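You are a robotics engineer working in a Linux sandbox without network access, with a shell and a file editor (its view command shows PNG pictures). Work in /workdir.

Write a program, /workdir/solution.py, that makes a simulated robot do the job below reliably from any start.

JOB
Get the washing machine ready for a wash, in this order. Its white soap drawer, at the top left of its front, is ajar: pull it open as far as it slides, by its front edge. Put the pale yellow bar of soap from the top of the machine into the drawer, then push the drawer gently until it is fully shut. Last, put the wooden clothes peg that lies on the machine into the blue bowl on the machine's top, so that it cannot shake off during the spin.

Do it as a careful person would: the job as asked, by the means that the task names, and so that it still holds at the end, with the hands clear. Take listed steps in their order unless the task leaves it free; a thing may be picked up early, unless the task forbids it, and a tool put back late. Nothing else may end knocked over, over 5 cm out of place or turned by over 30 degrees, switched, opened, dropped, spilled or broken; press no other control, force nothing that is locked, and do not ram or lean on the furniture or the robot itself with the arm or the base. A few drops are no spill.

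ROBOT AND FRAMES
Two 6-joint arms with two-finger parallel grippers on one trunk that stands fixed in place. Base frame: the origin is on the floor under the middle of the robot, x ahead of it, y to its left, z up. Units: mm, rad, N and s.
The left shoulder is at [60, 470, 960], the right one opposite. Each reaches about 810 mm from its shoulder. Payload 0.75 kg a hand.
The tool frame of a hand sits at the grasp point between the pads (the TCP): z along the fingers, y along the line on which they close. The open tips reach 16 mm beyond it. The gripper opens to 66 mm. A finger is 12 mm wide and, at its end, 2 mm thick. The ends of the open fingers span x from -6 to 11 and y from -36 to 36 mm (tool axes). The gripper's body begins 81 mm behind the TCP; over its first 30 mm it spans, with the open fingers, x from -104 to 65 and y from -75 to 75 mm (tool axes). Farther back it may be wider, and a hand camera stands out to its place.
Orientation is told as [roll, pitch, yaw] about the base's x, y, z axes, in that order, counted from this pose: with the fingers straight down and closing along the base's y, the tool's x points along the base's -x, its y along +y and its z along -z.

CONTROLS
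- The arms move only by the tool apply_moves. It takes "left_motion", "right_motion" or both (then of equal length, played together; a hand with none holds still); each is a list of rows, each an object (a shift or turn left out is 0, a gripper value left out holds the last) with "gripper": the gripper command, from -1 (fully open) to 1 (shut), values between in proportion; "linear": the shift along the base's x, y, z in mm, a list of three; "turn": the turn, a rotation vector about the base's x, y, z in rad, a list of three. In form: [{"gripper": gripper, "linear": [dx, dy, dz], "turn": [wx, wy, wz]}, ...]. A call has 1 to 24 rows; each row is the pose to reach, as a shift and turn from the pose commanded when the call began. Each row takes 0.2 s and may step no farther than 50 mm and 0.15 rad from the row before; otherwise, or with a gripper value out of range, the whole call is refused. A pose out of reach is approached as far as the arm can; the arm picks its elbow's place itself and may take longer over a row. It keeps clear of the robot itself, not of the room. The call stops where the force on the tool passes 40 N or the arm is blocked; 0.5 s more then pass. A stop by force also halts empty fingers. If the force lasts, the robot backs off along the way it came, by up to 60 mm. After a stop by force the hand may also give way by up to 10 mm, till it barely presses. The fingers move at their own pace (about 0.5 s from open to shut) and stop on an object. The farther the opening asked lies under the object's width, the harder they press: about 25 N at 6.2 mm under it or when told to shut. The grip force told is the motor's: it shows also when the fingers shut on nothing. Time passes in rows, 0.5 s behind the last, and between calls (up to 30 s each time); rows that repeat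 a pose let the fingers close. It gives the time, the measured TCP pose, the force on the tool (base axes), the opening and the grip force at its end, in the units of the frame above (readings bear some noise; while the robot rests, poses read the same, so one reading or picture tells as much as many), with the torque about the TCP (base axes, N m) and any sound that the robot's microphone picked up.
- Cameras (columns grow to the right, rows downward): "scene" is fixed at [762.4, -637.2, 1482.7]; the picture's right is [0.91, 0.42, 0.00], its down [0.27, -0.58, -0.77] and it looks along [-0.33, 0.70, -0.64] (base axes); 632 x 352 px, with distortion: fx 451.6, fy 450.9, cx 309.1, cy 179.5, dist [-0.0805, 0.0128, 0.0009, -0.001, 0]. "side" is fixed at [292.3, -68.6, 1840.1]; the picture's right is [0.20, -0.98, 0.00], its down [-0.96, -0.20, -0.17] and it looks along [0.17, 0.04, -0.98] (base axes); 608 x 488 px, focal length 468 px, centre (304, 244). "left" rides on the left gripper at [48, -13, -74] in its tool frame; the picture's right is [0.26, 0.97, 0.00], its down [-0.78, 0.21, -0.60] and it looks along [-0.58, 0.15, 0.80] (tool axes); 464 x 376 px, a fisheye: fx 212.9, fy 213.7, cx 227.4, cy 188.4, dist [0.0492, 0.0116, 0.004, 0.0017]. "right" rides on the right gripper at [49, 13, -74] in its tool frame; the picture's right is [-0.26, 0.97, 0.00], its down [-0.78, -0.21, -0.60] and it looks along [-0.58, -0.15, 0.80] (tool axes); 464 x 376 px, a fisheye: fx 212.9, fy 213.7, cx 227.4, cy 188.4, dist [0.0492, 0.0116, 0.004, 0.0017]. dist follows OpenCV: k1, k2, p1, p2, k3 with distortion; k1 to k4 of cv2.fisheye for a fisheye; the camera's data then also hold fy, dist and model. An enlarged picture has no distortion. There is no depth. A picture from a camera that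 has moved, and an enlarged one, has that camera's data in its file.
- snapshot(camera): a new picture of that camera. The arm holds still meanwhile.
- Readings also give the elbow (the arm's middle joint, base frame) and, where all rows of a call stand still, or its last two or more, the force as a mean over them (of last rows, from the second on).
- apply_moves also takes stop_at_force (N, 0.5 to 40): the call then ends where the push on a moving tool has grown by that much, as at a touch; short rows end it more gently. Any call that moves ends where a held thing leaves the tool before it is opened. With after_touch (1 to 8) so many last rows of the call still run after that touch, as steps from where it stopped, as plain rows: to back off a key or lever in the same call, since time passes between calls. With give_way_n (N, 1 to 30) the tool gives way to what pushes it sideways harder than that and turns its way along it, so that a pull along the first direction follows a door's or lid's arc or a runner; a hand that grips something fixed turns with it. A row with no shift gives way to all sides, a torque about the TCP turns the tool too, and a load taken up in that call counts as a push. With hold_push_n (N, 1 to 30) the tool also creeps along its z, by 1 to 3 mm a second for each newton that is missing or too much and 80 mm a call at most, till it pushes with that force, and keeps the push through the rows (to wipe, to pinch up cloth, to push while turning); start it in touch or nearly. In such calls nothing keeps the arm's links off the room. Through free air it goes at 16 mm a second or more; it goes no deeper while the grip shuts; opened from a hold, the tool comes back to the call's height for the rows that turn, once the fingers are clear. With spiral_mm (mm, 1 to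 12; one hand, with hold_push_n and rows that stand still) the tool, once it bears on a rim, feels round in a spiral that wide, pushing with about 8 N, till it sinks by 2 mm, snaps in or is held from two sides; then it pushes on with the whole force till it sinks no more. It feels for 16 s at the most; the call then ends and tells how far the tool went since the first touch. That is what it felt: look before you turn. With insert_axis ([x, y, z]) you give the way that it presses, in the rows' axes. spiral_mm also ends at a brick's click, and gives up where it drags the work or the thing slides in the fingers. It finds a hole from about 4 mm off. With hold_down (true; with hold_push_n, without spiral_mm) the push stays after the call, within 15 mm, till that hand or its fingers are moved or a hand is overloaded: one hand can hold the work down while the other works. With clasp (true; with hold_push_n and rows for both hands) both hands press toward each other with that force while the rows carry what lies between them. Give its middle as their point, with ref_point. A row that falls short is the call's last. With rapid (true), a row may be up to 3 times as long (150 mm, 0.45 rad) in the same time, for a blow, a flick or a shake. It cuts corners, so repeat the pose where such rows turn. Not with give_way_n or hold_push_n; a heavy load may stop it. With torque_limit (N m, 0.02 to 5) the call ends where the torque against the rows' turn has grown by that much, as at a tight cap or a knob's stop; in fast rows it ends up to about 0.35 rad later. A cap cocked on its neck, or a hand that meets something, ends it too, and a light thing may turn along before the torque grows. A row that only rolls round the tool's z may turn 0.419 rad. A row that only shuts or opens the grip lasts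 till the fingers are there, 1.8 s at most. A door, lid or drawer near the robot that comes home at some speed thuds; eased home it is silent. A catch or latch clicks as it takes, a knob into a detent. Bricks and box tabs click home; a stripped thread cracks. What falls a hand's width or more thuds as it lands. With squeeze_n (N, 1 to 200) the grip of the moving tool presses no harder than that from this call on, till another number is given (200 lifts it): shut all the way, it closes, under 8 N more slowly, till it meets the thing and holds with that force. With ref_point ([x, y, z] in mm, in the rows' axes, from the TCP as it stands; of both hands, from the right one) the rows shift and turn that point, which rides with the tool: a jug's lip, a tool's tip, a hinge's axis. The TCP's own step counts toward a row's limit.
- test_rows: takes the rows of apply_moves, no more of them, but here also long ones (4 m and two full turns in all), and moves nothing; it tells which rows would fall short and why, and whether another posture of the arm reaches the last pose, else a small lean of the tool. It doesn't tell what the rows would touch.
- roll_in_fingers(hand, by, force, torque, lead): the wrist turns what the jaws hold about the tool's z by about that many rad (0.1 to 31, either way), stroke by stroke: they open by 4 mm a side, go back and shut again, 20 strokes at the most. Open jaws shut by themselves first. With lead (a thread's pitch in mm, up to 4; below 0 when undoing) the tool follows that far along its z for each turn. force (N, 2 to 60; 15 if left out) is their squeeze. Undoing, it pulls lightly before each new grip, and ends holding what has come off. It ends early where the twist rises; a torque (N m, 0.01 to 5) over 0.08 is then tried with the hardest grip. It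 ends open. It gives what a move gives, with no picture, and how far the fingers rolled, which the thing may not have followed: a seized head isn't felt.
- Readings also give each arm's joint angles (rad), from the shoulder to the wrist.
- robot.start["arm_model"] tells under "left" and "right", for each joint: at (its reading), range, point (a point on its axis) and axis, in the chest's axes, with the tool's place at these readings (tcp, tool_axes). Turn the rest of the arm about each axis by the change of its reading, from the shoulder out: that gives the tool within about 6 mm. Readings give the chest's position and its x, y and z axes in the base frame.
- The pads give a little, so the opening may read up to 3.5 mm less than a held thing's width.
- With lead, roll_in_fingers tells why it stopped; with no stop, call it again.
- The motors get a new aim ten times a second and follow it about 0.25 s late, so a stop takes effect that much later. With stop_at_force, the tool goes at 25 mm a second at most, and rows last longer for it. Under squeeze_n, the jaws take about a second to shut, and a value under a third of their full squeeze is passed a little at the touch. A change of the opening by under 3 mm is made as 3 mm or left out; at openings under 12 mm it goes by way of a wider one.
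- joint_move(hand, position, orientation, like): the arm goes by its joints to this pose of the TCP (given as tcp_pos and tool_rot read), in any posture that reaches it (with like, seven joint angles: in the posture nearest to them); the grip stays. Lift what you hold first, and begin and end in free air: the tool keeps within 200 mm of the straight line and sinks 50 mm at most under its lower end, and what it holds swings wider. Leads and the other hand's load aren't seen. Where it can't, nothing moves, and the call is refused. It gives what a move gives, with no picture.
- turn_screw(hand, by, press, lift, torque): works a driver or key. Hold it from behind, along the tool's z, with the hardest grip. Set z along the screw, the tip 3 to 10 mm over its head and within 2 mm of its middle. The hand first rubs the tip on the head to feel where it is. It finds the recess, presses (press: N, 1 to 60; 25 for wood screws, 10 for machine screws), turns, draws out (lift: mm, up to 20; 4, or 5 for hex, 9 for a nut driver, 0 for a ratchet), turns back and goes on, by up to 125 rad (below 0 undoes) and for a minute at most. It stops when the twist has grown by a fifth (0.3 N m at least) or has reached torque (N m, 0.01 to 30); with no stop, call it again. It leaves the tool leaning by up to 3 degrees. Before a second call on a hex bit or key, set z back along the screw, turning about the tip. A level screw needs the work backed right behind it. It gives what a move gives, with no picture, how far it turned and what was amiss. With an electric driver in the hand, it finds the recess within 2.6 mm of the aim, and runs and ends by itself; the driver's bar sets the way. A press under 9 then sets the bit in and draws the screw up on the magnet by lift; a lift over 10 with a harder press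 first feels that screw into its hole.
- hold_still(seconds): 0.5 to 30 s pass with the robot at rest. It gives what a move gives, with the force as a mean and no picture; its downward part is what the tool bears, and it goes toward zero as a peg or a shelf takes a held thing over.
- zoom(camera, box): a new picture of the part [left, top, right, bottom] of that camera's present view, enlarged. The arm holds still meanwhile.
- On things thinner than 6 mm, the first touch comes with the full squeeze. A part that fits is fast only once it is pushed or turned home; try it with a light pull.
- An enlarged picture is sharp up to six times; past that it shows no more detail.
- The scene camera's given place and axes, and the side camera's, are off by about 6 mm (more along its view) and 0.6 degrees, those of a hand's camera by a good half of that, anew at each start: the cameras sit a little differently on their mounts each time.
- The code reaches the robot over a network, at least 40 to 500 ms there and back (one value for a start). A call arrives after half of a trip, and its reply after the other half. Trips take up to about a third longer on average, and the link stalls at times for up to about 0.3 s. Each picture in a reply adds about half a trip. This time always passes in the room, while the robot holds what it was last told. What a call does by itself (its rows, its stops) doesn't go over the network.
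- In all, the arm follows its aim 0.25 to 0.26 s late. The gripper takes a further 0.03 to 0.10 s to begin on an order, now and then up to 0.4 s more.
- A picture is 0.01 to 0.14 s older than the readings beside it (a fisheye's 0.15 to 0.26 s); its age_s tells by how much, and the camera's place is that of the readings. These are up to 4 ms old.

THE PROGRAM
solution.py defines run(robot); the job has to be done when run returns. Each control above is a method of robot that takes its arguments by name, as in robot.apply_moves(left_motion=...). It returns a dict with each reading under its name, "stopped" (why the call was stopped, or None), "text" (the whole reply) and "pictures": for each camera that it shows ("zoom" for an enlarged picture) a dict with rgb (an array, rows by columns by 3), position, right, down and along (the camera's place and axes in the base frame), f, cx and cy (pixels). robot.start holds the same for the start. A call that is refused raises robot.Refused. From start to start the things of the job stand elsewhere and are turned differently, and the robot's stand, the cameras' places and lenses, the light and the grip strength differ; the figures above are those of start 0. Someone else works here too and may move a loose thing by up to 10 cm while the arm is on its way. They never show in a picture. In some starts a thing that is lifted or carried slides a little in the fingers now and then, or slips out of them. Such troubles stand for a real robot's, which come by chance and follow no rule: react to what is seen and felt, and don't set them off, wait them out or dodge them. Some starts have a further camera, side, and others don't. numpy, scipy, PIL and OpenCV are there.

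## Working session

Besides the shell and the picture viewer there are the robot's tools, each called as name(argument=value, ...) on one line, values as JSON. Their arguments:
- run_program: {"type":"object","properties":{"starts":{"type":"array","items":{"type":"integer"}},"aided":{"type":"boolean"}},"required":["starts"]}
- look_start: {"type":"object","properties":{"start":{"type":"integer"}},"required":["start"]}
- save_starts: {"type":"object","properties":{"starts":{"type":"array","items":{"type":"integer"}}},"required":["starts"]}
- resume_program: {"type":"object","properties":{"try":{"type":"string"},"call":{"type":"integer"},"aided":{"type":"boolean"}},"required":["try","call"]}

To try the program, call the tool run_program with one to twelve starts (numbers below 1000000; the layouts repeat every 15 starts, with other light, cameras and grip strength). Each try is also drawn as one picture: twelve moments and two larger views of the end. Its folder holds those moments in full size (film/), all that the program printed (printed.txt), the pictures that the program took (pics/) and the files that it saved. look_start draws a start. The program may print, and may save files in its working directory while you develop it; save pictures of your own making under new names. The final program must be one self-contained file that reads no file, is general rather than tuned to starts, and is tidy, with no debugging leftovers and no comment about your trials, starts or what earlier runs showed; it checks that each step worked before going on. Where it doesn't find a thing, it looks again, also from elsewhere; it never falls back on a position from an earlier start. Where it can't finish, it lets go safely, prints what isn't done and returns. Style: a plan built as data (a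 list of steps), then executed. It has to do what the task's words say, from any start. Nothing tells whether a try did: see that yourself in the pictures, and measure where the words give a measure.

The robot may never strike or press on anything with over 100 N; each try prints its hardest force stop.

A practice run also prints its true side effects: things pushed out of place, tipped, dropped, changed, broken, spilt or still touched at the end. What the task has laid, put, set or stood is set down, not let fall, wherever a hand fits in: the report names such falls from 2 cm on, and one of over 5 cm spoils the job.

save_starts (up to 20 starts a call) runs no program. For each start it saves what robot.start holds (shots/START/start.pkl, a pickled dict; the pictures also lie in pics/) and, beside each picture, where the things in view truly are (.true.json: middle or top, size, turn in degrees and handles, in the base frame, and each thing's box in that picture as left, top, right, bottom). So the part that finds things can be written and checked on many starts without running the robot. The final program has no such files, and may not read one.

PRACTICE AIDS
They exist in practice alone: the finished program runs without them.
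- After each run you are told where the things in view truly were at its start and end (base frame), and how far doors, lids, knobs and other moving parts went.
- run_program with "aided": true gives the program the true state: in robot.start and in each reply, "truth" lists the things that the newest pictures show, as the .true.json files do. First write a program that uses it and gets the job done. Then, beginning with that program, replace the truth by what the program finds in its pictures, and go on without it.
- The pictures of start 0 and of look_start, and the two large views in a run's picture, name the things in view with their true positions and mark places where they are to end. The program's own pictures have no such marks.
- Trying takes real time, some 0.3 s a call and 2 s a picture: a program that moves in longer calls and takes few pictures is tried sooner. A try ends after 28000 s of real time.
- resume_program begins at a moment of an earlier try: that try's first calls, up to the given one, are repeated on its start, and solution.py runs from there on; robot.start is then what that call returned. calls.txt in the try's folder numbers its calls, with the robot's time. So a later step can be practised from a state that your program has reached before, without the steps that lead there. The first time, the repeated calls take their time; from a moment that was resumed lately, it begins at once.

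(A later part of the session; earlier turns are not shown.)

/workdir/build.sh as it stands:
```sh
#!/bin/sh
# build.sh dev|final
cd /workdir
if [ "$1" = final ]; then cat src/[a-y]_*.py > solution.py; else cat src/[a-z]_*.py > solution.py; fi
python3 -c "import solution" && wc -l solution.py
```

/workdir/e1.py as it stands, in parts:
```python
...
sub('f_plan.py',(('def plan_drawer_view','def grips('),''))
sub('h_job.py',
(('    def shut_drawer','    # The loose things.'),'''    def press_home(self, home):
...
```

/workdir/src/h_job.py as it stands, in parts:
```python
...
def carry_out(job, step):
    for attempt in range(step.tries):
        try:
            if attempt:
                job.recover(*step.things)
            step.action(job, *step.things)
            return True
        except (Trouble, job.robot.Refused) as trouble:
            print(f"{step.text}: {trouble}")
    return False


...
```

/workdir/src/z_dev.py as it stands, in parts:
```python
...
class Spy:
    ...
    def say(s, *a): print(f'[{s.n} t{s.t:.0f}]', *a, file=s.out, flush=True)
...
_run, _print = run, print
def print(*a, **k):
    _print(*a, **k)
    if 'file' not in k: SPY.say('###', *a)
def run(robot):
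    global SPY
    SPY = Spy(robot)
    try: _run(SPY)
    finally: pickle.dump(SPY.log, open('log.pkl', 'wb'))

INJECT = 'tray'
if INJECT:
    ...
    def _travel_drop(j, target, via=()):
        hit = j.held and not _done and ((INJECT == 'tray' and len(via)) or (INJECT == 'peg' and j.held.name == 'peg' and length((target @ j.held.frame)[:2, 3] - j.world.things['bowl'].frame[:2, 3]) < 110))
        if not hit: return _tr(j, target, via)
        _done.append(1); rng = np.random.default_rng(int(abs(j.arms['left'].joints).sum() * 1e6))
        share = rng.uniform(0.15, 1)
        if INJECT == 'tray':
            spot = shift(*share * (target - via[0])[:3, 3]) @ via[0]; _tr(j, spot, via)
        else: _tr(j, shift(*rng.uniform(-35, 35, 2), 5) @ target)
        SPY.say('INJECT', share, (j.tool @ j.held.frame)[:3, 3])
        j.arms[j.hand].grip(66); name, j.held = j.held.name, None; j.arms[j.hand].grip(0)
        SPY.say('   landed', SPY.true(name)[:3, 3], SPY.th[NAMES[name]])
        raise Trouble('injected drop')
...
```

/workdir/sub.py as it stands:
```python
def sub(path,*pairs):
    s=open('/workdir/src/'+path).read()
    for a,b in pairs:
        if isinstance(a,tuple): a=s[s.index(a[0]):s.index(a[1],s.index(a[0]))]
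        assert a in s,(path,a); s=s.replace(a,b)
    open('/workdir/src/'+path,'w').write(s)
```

run_program(starts=[51,53,54,56,46], aided=true)

```text
start 51: the program ran to its end; ended at 178 s after 98 calls; force stops 0; side effects: none; picture: runs/024_start51/film.png
truly, at the start (base frame, mm): washing machine soap drawer middle [507.0, 106.0, 770.0], slid to 40.0 (shut 0.0, open 200.0); home-made soap bar middle [501.0, 123.0, 867.0], turned -146.0 degrees; clothes peg middle [538.0, 38.0, 855.0], turned 19.0 degrees; bowl middle [591.0, -140.0, 877.0], turned 125.0 degrees; washing machine program dial middle [456.0, -75.0, 776.0], turned to -0.0 degrees (shut 0.0, open 315.0); washing machine power button middle [464.0, -230.0, 760.0], slid to -0.0 (shut 0.0, open 2.0)
truly, at the end (base frame, mm): washing machine soap drawer middle [547.0, 106.0, 770.0], slid to -0.0 (shut 0.0, open 200.0); home-made soap bar middle [604.0, 147.0, 758.0], turned -96.0 degrees; clothes peg middle [586.0, -145.0, 865.0], turned 29.0 degrees; bowl middle [593.0, -139.0, 877.0], turned 125.0 degrees; clay cup middle [581.0, -540.0, 915.0], turned 43.0 degrees; washing machine start button middle [464.0, -335.0, 760.0], slid to -0.0 (shut 0.0, open 2.0)
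truly, parts that move: washing machine soap drawer slides from 0 (shut) to 200 (open) mm: 40 at the start, -0 to 200 on the way, -0 at the end; washing machine program dial turns from 0 (shut) to 315 (open) degrees: -0 at the start, -0 to -0 on the way, -0 at the end; washing machine power button slides from 0 (shut) to 2 (open) mm: -0 at the start, -0 to -0 on the way, -0 at the end; washing machine start button slides from 0 (shut) to 2 (open) mm: -0 at the start, -0 to -0 on the way, -0 at the end; iron heat dial turns from 0 (shut) to 270 (open) degrees: 0 at the start, 0 to 0 on the way, 0 at the end; washing machine door turns from 0 (shut) to 130 (open) degrees: 0 at the start, 0 to 0 on the way, 0 at the end
done: find the machine and the things on it
done: pull the soap drawer fully open
put the soap into the drawer: injected drop
done: put the soap into the drawer
done: push the drawer shut
done: put the peg into the bowl

start 53: the program ran to its end; ended at 209 s after 95 calls; force stops 0; side effects: none; picture: runs/024_start53/film.png
truly, at the start (base frame, mm): washing machine soap drawer middle [507.0, 56.0, 770.0], slid to 40.0 (shut 0.0, open 200.0); home-made soap bar middle [498.0, 20.0, 867.0], turned -148.0 degrees; clothes peg middle [518.0, -147.0, 855.0], turned 179.0 degrees; bowl middle [715.0, -141.0, 877.0], turned 43.0 degrees; washing machine program dial middle [456.0, -125.0, 776.0], turned to -0.0 degrees (shut 0.0, open 315.0); washing machine power button middle [464.0, -280.0, 760.0], slid to -0.0 (shut 0.0, open 2.0); washing machine start button middle [464.0, -385.0, 760.0], slid to -0.0 (shut 0.0, open 2.0)
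truly, at the end (base frame, mm): washing machine soap drawer middle [547.0, 56.0, 770.0], slid to -0.0 (shut 0.0, open 200.0); home-made soap bar middle [605.0, 97.0, 758.0], turned -86.0 degrees; clothes peg middle [718.0, -144.0, 865.0], turned -152.0 degrees; bowl middle [711.0, -145.0, 877.0], turned 46.0 degrees; washing machine start button middle [464.0, -385.0, 760.0], slid to -0.0 (shut 0.0, open 2.0); clay cup middle [581.0, -590.0, 915.0], turned 43.0 degrees; washing machine power button middle [464.0, -280.0, 760.0], slid to -0.0 (shut 0.0, open 2.0)
truly, parts that move: washing machine soap drawer slides from 0 (shut) to 200 (open) mm: 40 at the start, -0 to 200 on the way, -0 at the end; washing machine program dial turns from 0 (shut) to 315 (open) degrees: -0 at the start, -0 to -0 on the way, -0 at the end; washing machine power button slides from 0 (shut) to 2 (open) mm: -0 at the start, -0 to -0 on the way, -0 at the end; washing machine start button slides from 0 (shut) to 2 (open) mm: -0 at the start, -0 to -0 on the way, -0 at the end; washing machine door turns from 0 (shut) to 130 (open) degrees: 0 at the start, 0 to 0 on the way, 0 at the end; iron heat dial turns from 0 (shut) to 270 (open) degrees: 0 at the start, 0 to 0 on the way, 0 at the end
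done: find the machine and the things on it
done: pull the soap drawer fully open
put the soap into the drawer: injected drop
done: put the soap into the drawer
done: push the drawer shut
done: put the peg into the bowl

start 54: the program ran to its end; ended at 232 s after 103 calls; force stops 0; side effects: none; picture: runs/024_start54/film.png
truly, at the start (base frame, mm): washing machine soap drawer middle [507.0, 6.0, 770.0], slid to 40.0 (shut 0.0, open 200.0); home-made soap bar middle [535.0, -112.0, 867.0], turned -6.0 degrees; clothes peg middle [611.0, -220.0, 855.0], turned -130.0 degrees; bowl middle [594.0, -392.0, 877.0], turned -174.0 degrees; washing machine program dial middle [456.0, -175.0, 776.0], turned to -0.0 degrees (shut 0.0, open 315.0); washing machine power button middle [464.0, -330.0, 760.0], slid to -0.0 (shut 0.0, open 2.0); washing machine start button middle [464.0, -435.0, 760.0], slid to -0.0 (shut 0.0, open 2.0)
truly, at the end (base frame, mm): washing machine soap drawer middle [547.0, 6.0, 770.0], slid to 0.0 (shut 0.0, open 200.0); home-made soap bar middle [582.0, 63.0, 776.0], turned -8.0 degrees; clothes peg middle [597.0, -391.0, 865.0], turned -172.0 degrees; bowl middle [594.0, -392.0, 877.0], turned -174.0 degrees; washing machine power button middle [464.0, -330.0, 760.0], slid to -0.0 (shut 0.0, open 2.0); washing machine start button middle [464.0, -435.0, 760.0], slid to -0.0 (shut 0.0, open 2.0)
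truly, parts that move: washing machine soap drawer slides from 0 (shut) to 200 (open) mm: 40 at the start, -0 to 200 on the way, 0 at the end; washing machine program dial turns from 0 (shut) to 315 (open) degrees: -0 at the start, -0 to -0 on the way, -0 at the end; washing machine power button slides from 0 (shut) to 2 (open) mm: -0 at the start, -0 to -0 on the way, -0 at the end; washing machine start button slides from 0 (shut) to 2 (open) mm: -0 at the start, -0 to -0 on the way, -0 at the end; washing machine door turns from 0 (shut) to 130 (open) degrees: 0 at the start, 0 to 0 on the way, 0 at the end; iron heat dial turns from 0 (shut) to 270 (open) degrees: 0 at the start, 0 to 0 on the way, 0 at the end; kettle switch turns from 0 (shut) to 14 (open) degrees: 0 at the start, 0 to 0 on the way, 0 at the end; kettle lid turns from 0 (shut) to 82 (open) degrees: -0 at the start, -0 to -0 on the way, -0 at the end
done: find the machine and the things on it
done: pull the soap drawer fully open
put the soap into the drawer: injected drop
done: put the soap into the drawer
done: push the drawer shut
done: put the peg into the bowl

start 56: the program ran to its end; ended at 223 s after 120 calls; force stops 0; side effects: none; picture: runs/024_start56/film.png
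truly, at the start (base frame, mm): washing machine soap drawer middle [557.0, 56.0, 770.0], slid to 40.0 (shut 0.0, open 200.0); home-made soap bar middle [592.0, -58.0, 867.0], turned -54.0 degrees; clothes peg middle [632.0, -167.0, 855.0], turned -176.0 degrees; bowl middle [685.0, -366.0, 877.0], turned -109.0 degrees; washing machine program dial middle [506.0, -125.0, 776.0], turned to -0.0 degrees (shut 0.0, open 315.0)
truly, at the end (base frame, mm): 
truly, parts that move: washing machine soap drawer slides from 0 (shut) to 200 (open) mm: 40 at the start, 0.1 to 200 on the way, 0.1 at the end; washing machine program dial turns from 0 (shut) to 315 (open) degrees: -0 at the start, -0 to -0 on the way, -0 at the end; washing machine start button slides from 0 (shut) to 2 (open) mm: -0 at the start, -0 to -0 on the way, -0 at the end; washing machine door turns from 0 (shut) to 130 (open) degrees: 0 at the start, 0 to 0 on the way, 0 at the end; iron heat dial turns from 0 (shut) to 270 (open) degrees: 0 at the start, 0 to 0 on the way, 0 at the end; washing machine power button slides from 0 (shut) to 2 (open) mm: -0 at the start, -0 to -0 on the way, -0 at the end
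done: find the machine and the things on it
done: pull the soap drawer fully open
put the soap into the drawer: injected drop
done: put the soap into the drawer
done: push the drawer shut
done: put the peg into the bowl

start 46: the program ran to its end; ended at 255 s after 137 calls; force stops 1, the hardest at 40 N; side effects: none; picture: runs/024_start46/film.png
truly, at the start (base frame, mm): washing machine soap drawer middle [461.0, 44.0, 770.0], slid to 40.0 (shut 0.0, open 200.0); home-made soap bar middle [580.0, 98.0, 867.0], turned -37.0 degrees; clothes peg middle [586.0, 176.0, 855.0], turned 124.0 degrees; bowl middle [649.0, -17.0, 877.0], turned 53.0 degrees; washing machine program dial middle [552.0, -120.0, 776.0], turned to -0.0 degrees (shut 0.0, open 315.0)
truly, at the end (base frame, mm): washing machine soap drawer middle [489.0, 73.0, 770.0], slid to 0.0 (shut 0.0, open 200.0); home-made soap bar middle [478.0, 131.0, 758.0], turned -42.0 degrees; clothes peg middle [654.0, -12.0, 865.0], turned -141.0 degrees; bowl middle [651.0, -15.0, 877.0], turned 55.0 degrees
truly, parts that move: washing machine soap drawer slides from 0 (shut) to 200 (open) mm: 40 at the start, -0 to 200 on the way, 0 at the end; washing machine program dial turns from 0 (shut) to 315 (open) degrees: -0 at the start, -0 to -0 on the way, -0 at the end; washing machine power button slides from 0 (shut) to 2 (open) mm: -0 at the start, -0 to -0 on the way, -0 at the end; iron heat dial turns from 0 (shut) to 270 (open) degrees: 0 at the start, 0 to 0 on the way, 0 at the end; washing machine door turns from 0 (shut) to 130 (open) degrees: 0 at the start, 0 to 0 on the way, 0 at the end; washing machine start button slides from 0 (shut) to 2 (open) mm: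 -0 at the start, -0 to -0 on the way, -0 at the end
done: find the machine and the things on it
done: pull the soap drawer fully open
put the soap into the drawer: injected drop
done: put the soap into the drawer
done: push the drawer shut
done: put the peg into the bowl
```

```bash
cd /workdir; for s in 51 53 54 56 46; do echo == $s; grep -A14 INJECT runs/024_start$s/dev.txt | grep -E 'INJ|landed|spot|PICK|###' | sed 's/  */ /g; s/\[ /[/g' | cut -c1-200; done; tail -12 runs/024_start56/dev.txt | cut -c1-160
```

```text
== 51
[43 t78] INJECT 0.6519360182097325 [-71.1 -68.9 874. ]
[45 t81] landed [-61. -70.5 758. ] {'name': 'home-made soap bar', 'centre': [405.0, 147.0, 758.0], 'size': [70.0, 50.0, 35.0], 'yaw': -96.0, 'tilt': 0, 'foot_top_z': [741.0, 776.0]}
[45 t81] ### put the soap into the drawer: injected drop
[53 t86] spot soap 4 (array([-63.4, -71.7, 755.9]), (70.0, 50.0, 35.0), 'err [-2.4 -1.2 -2.1] -1 tilt 0')
== 53
[40 t87] INJECT 0.752802599112534 [-68.8 -69.1 868.3]
[42 t90] landed [-61. -70.5 758. ] {'name': 'home-made soap bar', 'centre': [405.0, 97.0, 758.0], 'size': [70.0, 50.0, 35.0], 'yaw': -86.0, 'tilt': 0, 'foot_top_z': [741.0, 776.0]}
[42 t90] ### put the soap into the drawer: injected drop
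[50 t97] spot soap 4 (array([-63.5, -71.2, 756.1]), (70.0, 50.0, 35.0), 'err [-2.5 -0.7 -1.9] -1 tilt 0')
== 54
[47 t112] INJECT 0.5317832403243005 [-65.5 -76.2 875.9]
[49 t115] landed [-83. -54.5 776. ] {'name': 'home-made soap bar', 'centre': [383.0, 63.0, 776.0], 'size': [70.0, 50.0, 35.0], 'yaw': -36.0, 'tilt': 90, 'foot_top_z': [741.0, 811.0]}
[49 t115] ### put the soap into the drawer: injected drop
[57 t122] spot soap 4 (array([-85.9, -55.9, 775.7]), (50.0, 35.0, 70.0), 'err [-2.9 -1.4 -0.3] 58 tilt 90')
[57 t122] ### done: put the soap into the drawer
== 56
[59 t114] INJECT 0.2134401879657573 [-23.5 -69.5 890.3]
[61 t116] landed [-56. -68.5 758. ] {'name': 'home-made soap bar', 'centre': [460.0, 99.0, 758.0], 'size': [70.0, 50.0, 35.0], 'yaw': 110.0, 'tilt': 180, 'foot_top_z': [741.0, 776.0]}
[61 t116] ### put the soap into the drawer: injected drop
[69 t122] spot soap 4 (array([-57.5, -69.2, 755.5]), (70.0, 50.0, 35.0), 'err [-1.5 -0.7 -2.5] 0 tilt 180')
[69 t122] ### done: put the soap into the drawer
== 46
[59 t108] INJECT 0.9517282793659292 [-86.5 -67.1 858.4]
[61 t111] landed [-84.5 -63. 758. ] {'name': 'home-made soap bar', 'centre': [337.0, -10.0, 758.0], 'size': [70.0, 50.0, 35.0], 'yaw': -42.0, 'tilt': 0, 'foot_top_z': [741.0, 776.0]}
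[61 t111] ### put the soap into the drawer: injected drop
[69 t117] spot soap 4 (array([-87.2, -65.1, 755.3]), (70.0, 50.0, 35.0), 'err [-2.7 -2.1 -2.7] -1 tilt 0')
[69 t117] ### done: put the soap into the drawer
[112 t208]   glide r [ 146.2 -534.7  950.9] miss [-0.7 -0.   0.1]  F [-19.1  -1.3  -2.1]
[113 t210]   glide r [ 148.5 -534.3  929.5] miss [ 0.6 -0.7  3.6]  F [-16.9  -1.9  -1.5]
[114 t211]   glide r [ 150.9 -533.9  908.3] miss [ 0.1  0.4 -3. ]  F [6.1 1.3 6.5]
[115 t214]   glide r [ 153.3 -533.6  884.1] miss [-0.8  1.5 -4.6] T F [10.2  1.  10.4]
[116 t215] grip 22 -> 21.9
[117 t217]   glide r [ 145.6 -536.2  951.1] miss [ 1.4  2.7 -1. ]  F [-3.5  0.1 -8.8]
[118 t218] grip 66.0 -> 65.6
[119 t218] look right 8/8 sl 0/0 ch [ 0.1 -0.2 -0. ] [-0. -0.  0.] d 0.0/0.1
[119 t218] spot bowl 1 (array([ 161.1, -532.4,  877. ]), (140.0, 140.0, 53.0), 'err [-7.9  1.1  0. ] -71 tilt 0')
[119 t218] spot peg 1 (array([ 162. , -535.1,  864.4]), (72.0, 13.0, 10.0), 'err [  46.  -200.6    9.4] 2 tilt 0')
[119 t218] ### done: put the peg into the bowl
[120 t223] travel right [-225.6 -516.5 1164. ] y0.75 l0.60 r-0.00 miss [ 0.8 -0.7 -1.2] span 403
```

View /workdir/runs/024_start56/film.png

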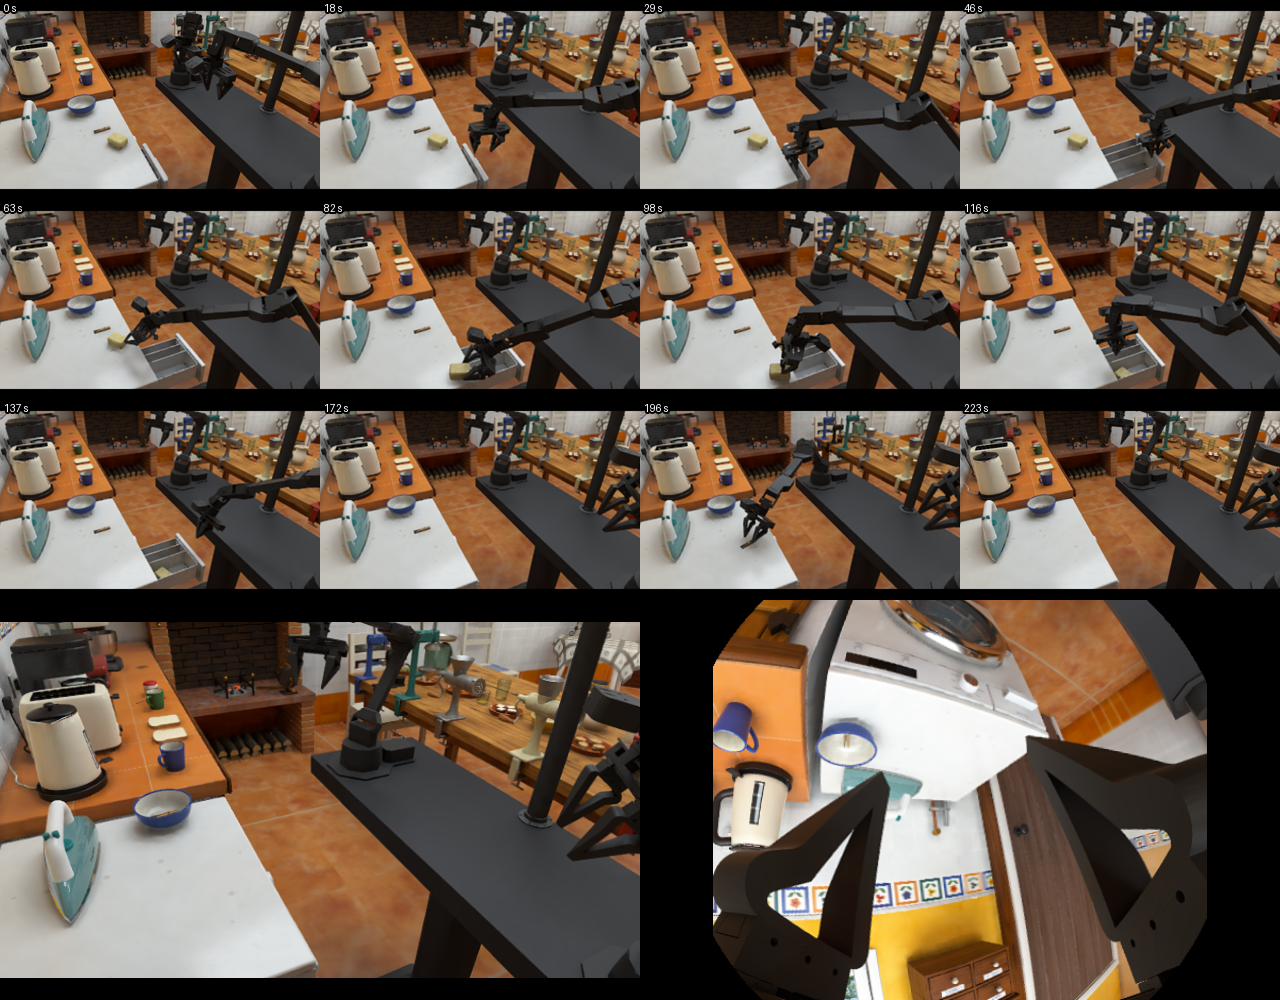

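```bash
cd /workdir; ls runs/024_start56/film; ./dv 024_start56 84 112 'glide|grip'; python3 -c "
import cv2,glob,numpy as np
f=sorted(glob.glob('runs/024_start56/film/*'))
cv2.imwrite('view/a.png',np.hstack([cv2.imread(x) for x in f[8:11]]))"
```

```text
00_0s.png
01_18s.png
02_29s.png
03_46s.png
04_63s.png
05_82s.png
06_98s.png
07_116s.png
08_137s.png
09_172s.png
10_196s.png
11_223s.png
[86] None ['heard: click'] {'heard': 'click'}
[91] look left 63/68 sl 13/14 ch [-0.3 -0.2 -0.3] [-0.3 -0. 0.3] d 0.0/0.1
[91] ### done: push the drawer shut
[91] PICK peg right cost 0.6 turn 0 y0.00 l0.75 r0.00 [0. 0. -1.7]
[92] travel left [-229.7 190.9 1163.9] y-0.74 l0.60 r0.00 miss [1.4 -1.6 1.7] span 405
[93] travel right [51.8 -338. 941.2] y0.07 l0.75 r0.00 miss [0.6 -0.2 1.7] span 492
[94] look right 21/22 sl 0/0 ch [-0.4 -0.7 -4.2] [0.2 0.4 -0.3] d 0.0/0.1
[94] spot peg 1 [109.6, -337.2, 855.4]), (72.0, 13.0, 10.0), 'err [-6.4 -2.7 0.4] -0 tilt 0')
[97] look right NOFIT d 0.0/0.1
[97] spot peg 1 [107. , -238.2, 852.4]), (72.0, 13.0, 10.0), 'err [-9. 96.3 -2.6] 17 tilt 0')
[97] PICK peg right cost 5.7 turn 0 y0.00 l0.75 r0.00 [0. 0. -1.7]
[99] travel right [54.8 -258.5 935.3] y0.37 l0.75 r0.00 miss [-0.1 -1.2 -0.8] span 522
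[100] look right 31/31 sl 0/0 ch [0. -0.1 0.2] [0.2 0.2 -0.2] d 0.0/0.1
[100] spot peg 1 [105.6, -240.8, 855.9]), (72.0, 13.0, 10.0), 'err [-10.4 93.7 0.9] 17 tilt 0')
[103] look right 17/17 sl 0/0 ch [-0.1 0. -0.2] [-0.1 0. -0.] d 0.0/0.1
[103] spot peg 1 [105.6, -241.2, 855.6]), (72.0, 13.0, 10.0), 'err [-10.4 93.3 0.6] 17 tilt 0')
[109] look right 16/16 sl 0/0 ch [0.1 0. 0.2] [0. -0.1 0.] d 0.0/0.1
[109] held y0.00 l0.75 r0.00 [3.9 0. -1.7] err [-7.5 89.6 32.] 17 tilt 0
[109] REST True [149.9 -535. 873.8] tilt 21 y0.16 l0.39 r0.00
[110] travel right [142.8 -536.1 954.1] y0.16 l0.39 r0.00 miss [0.1 -0.3 -0.3] span 565
[111] look right 14/17 sl 0/0 ch [0.8 -6.3 0.9] [-0. -0.3 -0.1] d 0.0/0.1
[111] held y0.00 l0.75 r0.00 [3.9 0. -1.7] err [25.5 -195. 85.3] 5 tilt 0
[111] spot bowl 1 [160.8, -532.3, 876.7]), , 'err [-8.2 1.2 -0.3] -71 tilt 0')
[111] REST True [152.9 -533.6 873.9] tilt 21 y0.16 l0.39 r0.00
```

View /workdir/view/a.png

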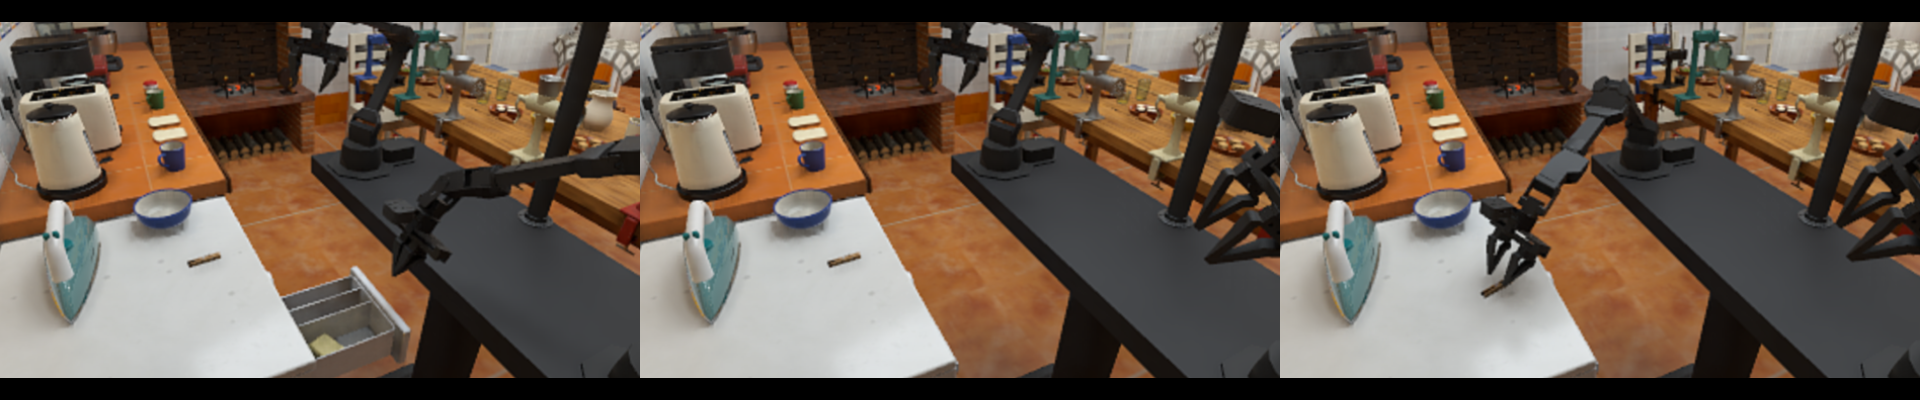

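```bash
cd /workdir; sed -i "s/^INJECT = 'tray'/INJECT = 'peg'/; s/rng.uniform(-35, 35, 2), 5/rng.uniform(-75, 40), rng.uniform(-20, 85), 5/" src/z_dev.py; ./build.sh dev
```

```text
1633 solution.py
```

run_program(starts=[51,47,52,55,53,58], aided=true)

```text
start 51: the program crashed; ended at 158 s after 84 calls; force stops 0; side effects: peg is still touched; picture: runs/025_start51/film.png
truly, at the start (base frame, mm): washing machine soap drawer middle [507.0, 106.0, 770.0], slid to 40.0 (shut 0.0, open 200.0); home-made soap bar middle [501.0, 123.0, 867.0], turned -146.0 degrees; clothes peg middle [538.0, 38.0, 855.0], turned 19.0 degrees; bowl middle [591.0, -140.0, 877.0], turned 125.0 degrees; washing machine program dial middle [456.0, -75.0, 776.0], turned to -0.0 degrees (shut 0.0, open 315.0); washing machine power button middle [464.0, -230.0, 760.0], slid to -0.0 (shut 0.0, open 2.0)
truly, at the end (base frame, mm): washing machine soap drawer middle [547.0, 106.0, 770.0], slid to -0.0 (shut 0.0, open 200.0); home-made soap bar middle [562.0, 150.0, 758.0], turned 90.0 degrees; clothes peg middle [537.0, 39.0, 885.0], turned 18.0 degrees; bowl middle [591.0, -140.0, 877.0], turned 125.0 degrees; washing machine program dial middle [456.0, -75.0, 776.0], turned to -0.0 degrees (shut 0.0, open 315.0); iron middle [850.0, 33.0, 926.0], turned -90.0 degrees; iron heat dial middle [850.0, 18.0, 929.0], turned to 0.0 degrees (shut 0.0, open 270.0)
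truly, parts that move: washing machine soap drawer slides from 0 (shut) to 200 (open) mm: 40 at the start, -0 to 200 on the way, -0 at the end; washing machine program dial turns from 0 (shut) to 315 (open) degrees: -0 at the start, -0 to -0 on the way, -0 at the end; washing machine power button slides from 0 (shut) to 2 (open) mm: -0 at the start, -0 to -0 on the way, -0 at the end; washing machine start button slides from 0 (shut) to 2 (open) mm: -0 at the start, -0 to -0 on the way, -0 at the end; iron heat dial turns from 0 (shut) to 270 (open) degrees: 0 at the start, 0 to 0 on the way, 0 at the end; washing machine door turns from 0 (shut) to 130 (open) degrees: 0 at the start, 0 to 0 on the way, 0 at the end
done: find the machine and the things on it
done: pull the soap drawer fully open
done: put the soap into the drawer
done: push the drawer shut
Traceback (most recent call last):
  File "solution.py", line 1614, in run
    try: _run(SPY)
         ~~~~^^^^^
  File "solution.py", line 1541, in run
    while left_to_do and carry_out(job, left_to_do[0]):
                         ~~~~~~~~~^^^^^^^^^^^^^^^^^^^^
  File "solution.py", line 1531, in carry_out
    step.action(job, *step.things)
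    ~~~~~~~~~~~^^^^^^^^^^^^^^^^^^^
  File "solution.py", line 1484, in bring
    final = self.put_down(transfer)
  File "solution.py", line 1450, in put_down
    self.travel(hover, [shift(x=-rest[0, 3], z=40) @ hover] if in_tray and self.tool[0, 3] > 0 else [])
    ~~~~~~~~~~~^^^^^^^^^^^^^^^^^^^^^^^^^^^^^^^^^^^^^^^^^^^^^^^^^^^^^^^^^^^^^^^^^^^^^^^^^^^^^^^^^^^^^^^^
  File "solution.py", line 1628, in _travel_drop
    else: _tr(j, shift(*rng.uniform(-75, 40), rng.uniform(-20, 85), 5) @ target)
                 ~~~~~^^^^^^^^^^^^^^^^^^^^^^^^^^^^^^^^^^^^^^^^^^^^^^^^
TypeError: Value after * must be an iterable, not float

start 47: the program crashed; ended at 169 s after 81 calls; force stops 0; side effects: peg is still touched; picture: runs/025_start47/film.png
truly, at the start (base frame, mm): washing machine soap drawer middle [507.0, 106.0, 770.0], slid to 40.0 (shut 0.0, open 200.0); home-made soap bar middle [597.0, 79.0, 867.0], turned 131.0 degrees; clothes peg middle [597.0, -86.0, 855.0], turned 28.0 degrees; bowl middle [578.0, -241.0, 877.0], turned -16.0 degrees; washing machine program dial middle [456.0, -75.0, 776.0], turned to -0.0 degrees (shut 0.0, open 315.0); washing machine power button middle [464.0, -230.0, 760.0], slid to -0.0 (shut 0.0, open 2.0); washing machine start button middle [464.0, -335.0, 760.0], slid to -0.0 (shut 0.0, open 2.0)
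truly, at the end (base frame, mm): washing machine soap drawer middle [547.0, 106.0, 770.0], slid to 0.0 (shut 0.0, open 200.0); home-made soap bar middle [560.0, 151.0, 758.0], turned 90.0 degrees; clothes peg middle [594.0, -79.0, 888.0], turned 29.0 degrees; bowl middle [578.0, -241.0, 877.0], turned -16.0 degrees; washing machine program dial middle [456.0, -75.0, 776.0], turned to -0.0 degrees (shut 0.0, open 315.0); iron middle [905.0, -100.0, 926.0], turned -90.0 degrees; iron heat dial middle [905.0, -115.0, 929.0], turned to 0.0 degrees (shut 0.0, open 270.0)
truly, parts that move: washing machine soap drawer slides from 0 (shut) to 200 (open) mm: 40 at the start, 0 to 200 on the way, 0 at the end; washing machine program dial turns from 0 (shut) to 315 (open) degrees: -0 at the start, -0 to -0 on the way, -0 at the end; washing machine power button slides from 0 (shut) to 2 (open) mm: -0 at the start, -0 to -0 on the way, -0 at the end; washing machine start button slides from 0 (shut) to 2 (open) mm: -0 at the start, -0 to -0 on the way, -0 at the end; washing machine door turns from 0 (shut) to 130 (open) degrees: 0 at the start, 0 to 0 on the way, 0 at the end; iron heat dial turns from 0 (shut) to 270 (open) degrees: 0 at the start, 0 to 0 on the way, 0 at the end
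done: find the machine and the things on it
done: pull the soap drawer fully open
done: put the soap into the drawer
done: push the drawer shut
Traceback (most recent call last):
  File "solution.py", line 1614, in run
    try: _run(SPY)
         ~~~~^^^^^
  File "solution.py", line 1541, in run
    while left_to_do and carry_out(job, left_to_do[0]):
                         ~~~~~~~~~^^^^^^^^^^^^^^^^^^^^
  File "solution.py", line 1531, in carry_out
    step.action(job, *step.things)
    ~~~~~~~~~~~^^^^^^^^^^^^^^^^^^^
  File "solution.py", line 1484, in bring
    final = self.put_down(transfer)
  File "solution.py", line 1450, in put_down
    self.travel(hover, [shift(x=-rest[0, 3], z=40) @ hover] if in_tray and self.tool[0, 3] > 0 else [])
    ~~~~~~~~~~~^^^^^^^^^^^^^^^^^^^^^^^^^^^^^^^^^^^^^^^^^^^^^^^^^^^^^^^^^^^^^^^^^^^^^^^^^^^^^^^^^^^^^^^^
  File "solution.py", line 1628, in _travel_drop
    else: _tr(j, shift(*rng.uniform(-75, 40), rng.uniform(-20, 85), 5) @ target)
                 ~~~~~^^^^^^^^^^^^^^^^^^^^^^^^^^^^^^^^^^^^^^^^^^^^^^^^
TypeError: Value after * must be an iterable, not float

start 52: the program crashed; ended at 182 s after 98 calls; force stops 0; side effects: peg is still touched; picture: runs/025_start52/film.png
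truly, at the start (base frame, mm): washing machine soap drawer middle [507.0, 56.0, 770.0], slid to 40.0 (shut 0.0, open 200.0); home-made soap bar middle [684.0, 93.0, 867.0], turned -44.0 degrees; clothes peg middle [509.0, -70.0, 855.0], turned -140.0 degrees; bowl middle [626.0, -281.0, 877.0], turned 118.0 degrees; washing machine program dial middle [456.0, -125.0, 776.0], turned to -0.0 degrees (shut 0.0, open 315.0)
truly, at the end (base frame, mm): washing machine soap drawer middle [547.0, 56.0, 770.0], slid to 0.0 (shut 0.0, open 200.0); home-made soap bar middle [560.0, 98.0, 758.0], turned -90.0 degrees; clothes peg middle [514.0, -76.0, 886.0], turned -142.0 degrees; bowl middle [626.0, -281.0, 877.0], turned 118.0 degrees; washing machine program dial middle [456.0, -125.0, 776.0], turned to -0.0 degrees (shut 0.0, open 315.0); iron middle [896.0, -150.0, 926.0], turned -90.0 degrees; iron heat dial middle [896.0, -165.0, 929.0], turned to 0.0 degrees (shut 0.0, open 270.0)
truly, parts that move: washing machine soap drawer slides from 0 (shut) to 200 (open) mm: 40 at the start, -0 to 200 on the way, 0 at the end; washing machine program dial turns from 0 (shut) to 315 (open) degrees: -0 at the start, -0 to -0 on the way, -0 at the end; washing machine start button slides from 0 (shut) to 2 (open) mm: -0 at the start, -0 to -0 on the way, -0 at the end; washing machine power button slides from 0 (shut) to 2 (open) mm: -0 at the start, -0 to -0 on the way, -0 at the end; washing machine door turns from 0 (shut) to 130 (open) degrees: 0 at the start, 0 to 0 on the way, 0 at the end; iron heat dial turns from 0 (shut) to 270 (open) degrees: 0 at the start, 0 to 0 on the way, 0 at the end
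done: find the machine and the things on it
done: pull the soap drawer fully open
done: put the soap into the drawer
done: push the drawer shut
Traceback (most recent call last):
  File "solution.py", line 1614, in run
    try: _run(SPY)
         ~~~~^^^^^
  File "solution.py", line 1541, in run
    while left_to_do and carry_out(job, left_to_do[0]):
                         ~~~~~~~~~^^^^^^^^^^^^^^^^^^^^
  File "solution.py", line 1531, in carry_out
    step.action(job, *step.things)
    ~~~~~~~~~~~^^^^^^^^^^^^^^^^^^^
  File "solution.py", line 1484, in bring
    final = self.put_down(transfer)
  File "solution.py", line 1450, in put_down
    self.travel(hover, [shift(x=-rest[0, 3], z=40) @ hover] if in_tray and self.tool[0, 3] > 0 else [])
    ~~~~~~~~~~~^^^^^^^^^^^^^^^^^^^^^^^^^^^^^^^^^^^^^^^^^^^^^^^^^^^^^^^^^^^^^^^^^^^^^^^^^^^^^^^^^^^^^^^^
  File "solution.py", line 1628, in _travel_drop
    else: _tr(j, shift(*rng.uniform(-75, 40), rng.uniform(-20, 85), 5) @ target)
                 ~~~~~^^^^^^^^^^^^^^^^^^^^^^^^^^^^^^^^^^^^^^^^^^^^^^^^
TypeError: Value after * must be an iterable, not float

start 55: the program crashed; ended at 232 s after 104 calls; force stops 0; side effects: peg is still touched; picture: runs/025_start55/film.png
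truly, at the start (base frame, mm): washing machine soap drawer middle [507.0, 56.0, 770.0], slid to 40.0 (shut 0.0, open 200.0); home-made soap bar middle [591.0, -102.0, 867.0], turned 23.0 degrees; clothes peg middle [477.0, -119.0, 855.0], turned 96.0 degrees; bowl middle [586.0, -340.0, 877.0], turned -158.0 degrees; washing machine program dial middle [456.0, -125.0, 776.0], turned to -0.0 degrees (shut 0.0, open 315.0); washing machine start button middle [464.0, -385.0, 760.0], slid to -0.0 (shut 0.0, open 2.0)
truly, at the end (base frame, mm): washing machine soap drawer middle [547.0, 56.0, 770.0], slid to 0.0 (shut 0.0, open 200.0); home-made soap bar middle [577.0, 97.0, 758.0], turned 91.0 degrees; clothes peg middle [478.0, -117.0, 888.0], turned 97.0 degrees; bowl middle [586.0, -340.0, 877.0], turned -158.0 degrees; washing machine program dial middle [456.0, -125.0, 776.0], turned to -0.0 degrees (shut 0.0, open 315.0); iron middle [778.0, -150.0, 926.0], turned -90.0 degrees; iron heat dial middle [778.0, -165.0, 929.0], turned to 0.0 degrees (shut 0.0, open 270.0)
truly, parts that move: washing machine soap drawer slides from 0 (shut) to 200 (open) mm: 40 at the start, -0 to 200 on the way, 0 at the end; washing machine program dial turns from 0 (shut) to 315 (open) degrees: -0 at the start, -0 to -0 on the way, -0 at the end; washing machine start button slides from 0 (shut) to 2 (open) mm: -0 at the start, -0 to -0 on the way, -0 at the end; washing machine power button slides from 0 (shut) to 2 (open) mm: -0 at the start, -0 to -0 on the way, -0 at the end; iron heat dial turns from 0 (shut) to 270 (open) degrees: 0 at the start, 0 to 0 on the way, 0 at the end; washing machine door turns from 0 (shut) to 130 (open) degrees: 0 at the start, 0 to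 0 on the way, 0 at the end
done: find the machine and the things on it
done: pull the soap drawer fully open
done: put the soap into the drawer
done: push the drawer shut
Traceback (most recent call last):
  File "solution.py", line 1614, in run
    try: _run(SPY)
         ~~~~^^^^^
  File "solution.py", line 1541, in run
    while left_to_do and carry_out(job, left_to_do[0]):
                         ~~~~~~~~~^^^^^^^^^^^^^^^^^^^^
  File "solution.py", line 1531, in carry_out
    step.action(job, *step.things)
    ~~~~~~~~~~~^^^^^^^^^^^^^^^^^^^
  File "solution.py", line 1484, in bring
    final = self.put_down(transfer)
  File "solution.py", line 1450, in put_down
    self.travel(hover, [shift(x=-rest[0, 3], z=40) @ hover] if in_tray and self.tool[0, 3] > 0 else [])
    ~~~~~~~~~~~^^^^^^^^^^^^^^^^^^^^^^^^^^^^^^^^^^^^^^^^^^^^^^^^^^^^^^^^^^^^^^^^^^^^^^^^^^^^^^^^^^^^^^^^
  File "solution.py", line 1628, in _travel_drop
    else: _tr(j, shift(*rng.uniform(-75, 40), rng.uniform(-20, 85), 5) @ target)
                 ~~~~~^^^^^^^^^^^^^^^^^^^^^^^^^^^^^^^^^^^^^^^^^^^^^^^^
TypeError: Value after * must be an iterable, not float

start 53: the program crashed; ended at 180 s after 83 calls; force stops 0; side effects: peg is still touched; picture: runs/025_start53/film.png
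truly, at the start (base frame, mm): washing machine soap drawer middle [507.0, 56.0, 770.0], slid to 40.0 (shut 0.0, open 200.0); home-made soap bar middle [498.0, 20.0, 867.0], turned -148.0 degrees; clothes peg middle [518.0, -147.0, 855.0], turned 179.0 degrees; bowl middle [715.0, -141.0, 877.0], turned 43.0 degrees; washing machine program dial middle [456.0, -125.0, 776.0], turned to -0.0 degrees (shut 0.0, open 315.0); washing machine power button middle [464.0, -280.0, 760.0], slid to -0.0 (shut 0.0, open 2.0); washing machine start button middle [464.0, -385.0, 760.0], slid to -0.0 (shut 0.0, open 2.0)
truly, at the end (base frame, mm): washing machine soap drawer middle [547.0, 56.0, 770.0], slid to -0.0 (shut 0.0, open 200.0); home-made soap bar middle [576.0, 98.0, 758.0], turned -90.0 degrees; clothes peg middle [519.0, -163.0, 881.0], turned 154.0 degrees; bowl middle [715.0, -141.0, 877.0], turned 43.0 degrees; washing machine program dial middle [456.0, -125.0, 776.0], turned to -0.0 degrees (shut 0.0, open 315.0); washing machine power button middle [464.0, -280.0, 760.0], slid to -0.0 (shut 0.0, open 2.0); washing machine start button middle [464.0, -385.0, 760.0], slid to -0.0 (shut 0.0, open 2.0); iron middle [900.0, -150.0, 926.0], turned -90.0 degrees; iron heat dial middle [900.0, -165.0, 929.0], turned to 0.0 degrees (shut 0.0, open 270.0)
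truly, parts that move: washing machine soap drawer slides from 0 (shut) to 200 (open) mm: 40 at the start, -0 to 200 on the way, -0 at the end; washing machine program dial turns from 0 (shut) to 315 (open) degrees: -0 at the start, -0 to -0 on the way, -0 at the end; washing machine power button slides from 0 (shut) to 2 (open) mm: -0 at the start, -0 to -0 on the way, -0 at the end; washing machine start button slides from 0 (shut) to 2 (open) mm: -0 at the start, -0 to -0 on the way, -0 at the end; washing machine door turns from 0 (shut) to 130 (open) degrees: 0 at the start, 0 to 0 on the way, 0 at the end; iron heat dial turns from 0 (shut) to 270 (open) degrees: 0 at the start, 0 to 0 on the way, 0 at the end
done: find the machine and the things on it
done: pull the soap drawer fully open
done: put the soap into the drawer
done: push the drawer shut
Traceback (most recent call last):
  File "solution.py", line 1614, in run
    try: _run(SPY)
         ~~~~^^^^^
  File "solution.py", line 1541, in run
    while left_to_do and carry_out(job, left_to_do[0]):
                         ~~~~~~~~~^^^^^^^^^^^^^^^^^^^^
  File "solution.py", line 1531, in carry_out
    step.action(job, *step.things)
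    ~~~~~~~~~~~^^^^^^^^^^^^^^^^^^^
  File "solution.py", line 1484, in bring
    final = self.put_down(transfer)
  File "solution.py", line 1450, in put_down
    self.travel(hover, [shift(x=-rest[0, 3], z=40) @ hover] if in_tray and self.tool[0, 3] > 0 else [])
    ~~~~~~~~~~~^^^^^^^^^^^^^^^^^^^^^^^^^^^^^^^^^^^^^^^^^^^^^^^^^^^^^^^^^^^^^^^^^^^^^^^^^^^^^^^^^^^^^^^^
  File "solution.py", line 1628, in _travel_drop
    else: _tr(j, shift(*rng.uniform(-75, 40), rng.uniform(-20, 85), 5) @ target)
                 ~~~~~^^^^^^^^^^^^^^^^^^^^^^^^^^^^^^^^^^^^^^^^^^^^^^^^
TypeError: Value after * must be an iterable, not float

start 58: the program crashed; ended at 178 s after 100 calls; force stops 0; side effects: peg is still touched; picture: runs/025_start58/film.png
truly, at the start (base frame, mm): washing machine soap drawer middle [507.0, 106.0, 770.0], slid to 40.0 (shut 0.0, open 200.0); home-made soap bar middle [540.0, -18.0, 867.0], turned 51.0 degrees; clothes peg middle [558.0, -162.0, 855.0], turned 57.0 degrees; bowl middle [723.0, -240.0, 877.0], turned -176.0 degrees; washing machine program dial middle [456.0, -75.0, 776.0], turned to -0.0 degrees (shut 0.0, open 315.0); washing machine power button middle [464.0, -230.0, 760.0], slid to -0.0 (shut 0.0, open 2.0); washing machine start button middle [464.0, -335.0, 760.0], slid to -0.0 (shut 0.0, open 2.0)
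truly, at the end (base frame, mm): washing machine soap drawer middle [547.0, 106.0, 770.0], slid to -0.0 (shut 0.0, open 200.0); home-made soap bar middle [578.0, 147.0, 758.0], turned 91.0 degrees; clothes peg middle [562.0, -165.0, 885.0], turned 56.0 degrees; bowl middle [723.0, -240.0, 877.0], turned -176.0 degrees; washing machine power button middle [464.0, -230.0, 760.0], slid to -0.0 (shut 0.0, open 2.0); washing machine program dial middle [456.0, -75.0, 776.0], turned to -0.0 degrees (shut 0.0, open 315.0); iron middle [916.0, -100.0, 926.0], turned -90.0 degrees; iron heat dial middle [916.0, -115.0, 929.0], turned to 0.0 degrees (shut 0.0, open 270.0); clay cup middle [581.0, -540.0, 915.0], turned 43.0 degrees
truly, parts that move: washing machine soap drawer slides from 0 (shut) to 200 (open) mm: 40 at the start, -0 to 200 on the way, -0 at the end; washing machine program dial turns from 0 (shut) to 315 (open) degrees: -0 at the start, -0 to -0 on the way, -0 at the end; washing machine power button slides from 0 (shut) to 2 (open) mm: -0 at the start, -0 to -0 on the way, -0 at the end; washing machine start button slides from 0 (shut) to 2 (open) mm: -0 at the start, -0 to -0 on the way, -0 at the end; washing machine door turns from 0 (shut) to 130 (open) degrees: 0 at the start, 0 to 0 on the way, 0 at the end; iron heat dial turns from 0 (shut) to 270 (open) degrees: 0 at the start, 0 to 0 on the way, 0 at the end
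done: find the machine and the things on it
done: pull the soap drawer fully open
done: put the soap into the drawer
done: push the drawer shut
Traceback (most recent call last):
  File "solution.py", line 1614, in run
    try: _run(SPY)
         ~~~~^^^^^
  File "solution.py", line 1541, in run
    while left_to_do and carry_out(job, left_to_do[0]):
                         ~~~~~~~~~^^^^^^^^^^^^^^^^^^^^
  File "solution.py", line 1531, in carry_out
    step.action(job, *step.things)
    ~~~~~~~~~~~^^^^^^^^^^^^^^^^^^^
  File "solution.py", line 1484, in bring
    final = self.put_down(transfer)
  File "solution.py", line 1450, in put_down
    self.travel(hover, [shift(x=-rest[0, 3], z=40) @ hover] if in_tray and self.tool[0, 3] > 0 else [])
    ~~~~~~~~~~~^^^^^^^^^^^^^^^^^^^^^^^^^^^^^^^^^^^^^^^^^^^^^^^^^^^^^^^^^^^^^^^^^^^^^^^^^^^^^^^^^^^^^^^^
  File "solution.py", line 1628, in _travel_drop
    else: _tr(j, shift(*rng.uniform(-75, 40), rng.uniform(-20, 85), 5) @ target)
                 ~~~~~^^^^^^^^^^^^^^^^^^^^^^^^^^^^^^^^^^^^^^^^^^^^^^^^
TypeError: Value after * must be an iterable, not float
```

```bash
cd /workdir; sed -i "s/shift(\*rng.uniform(-75, 40)/shift(rng.uniform(-75, 40)/" src/z_dev.py; python3 - <<'E'
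from sub import sub
sub('h_job.py',("""        except (Trouble, job.robot.Refused) as trouble:
            print(f"{step.text}: {trouble}")
""","""        except Exception as trouble:  # a refused call or a failed computation is met in the same way
            print(f"{step.text}: {trouble}")
"""))
sub('z_dev.py',("""    if 'file' not in k: SPY.say('###', *a)
""","""    if 'file' not in k: SPY.say('###', *a)
    e = sys.exc_info()[1]
    if e is not None and not isinstance(e, Trouble) and 'file' not in k:
        import traceback; _print('UNEXPECTED', traceback.format_exc()[-600:])
"""))
E
./build.sh dev; grep -n "else: _tr" solution.py
```

```text
1636 solution.py
1631:        else: _tr(j, shift(rng.uniform(-75, 40), rng.uniform(-20, 85), 5) @ target)
```

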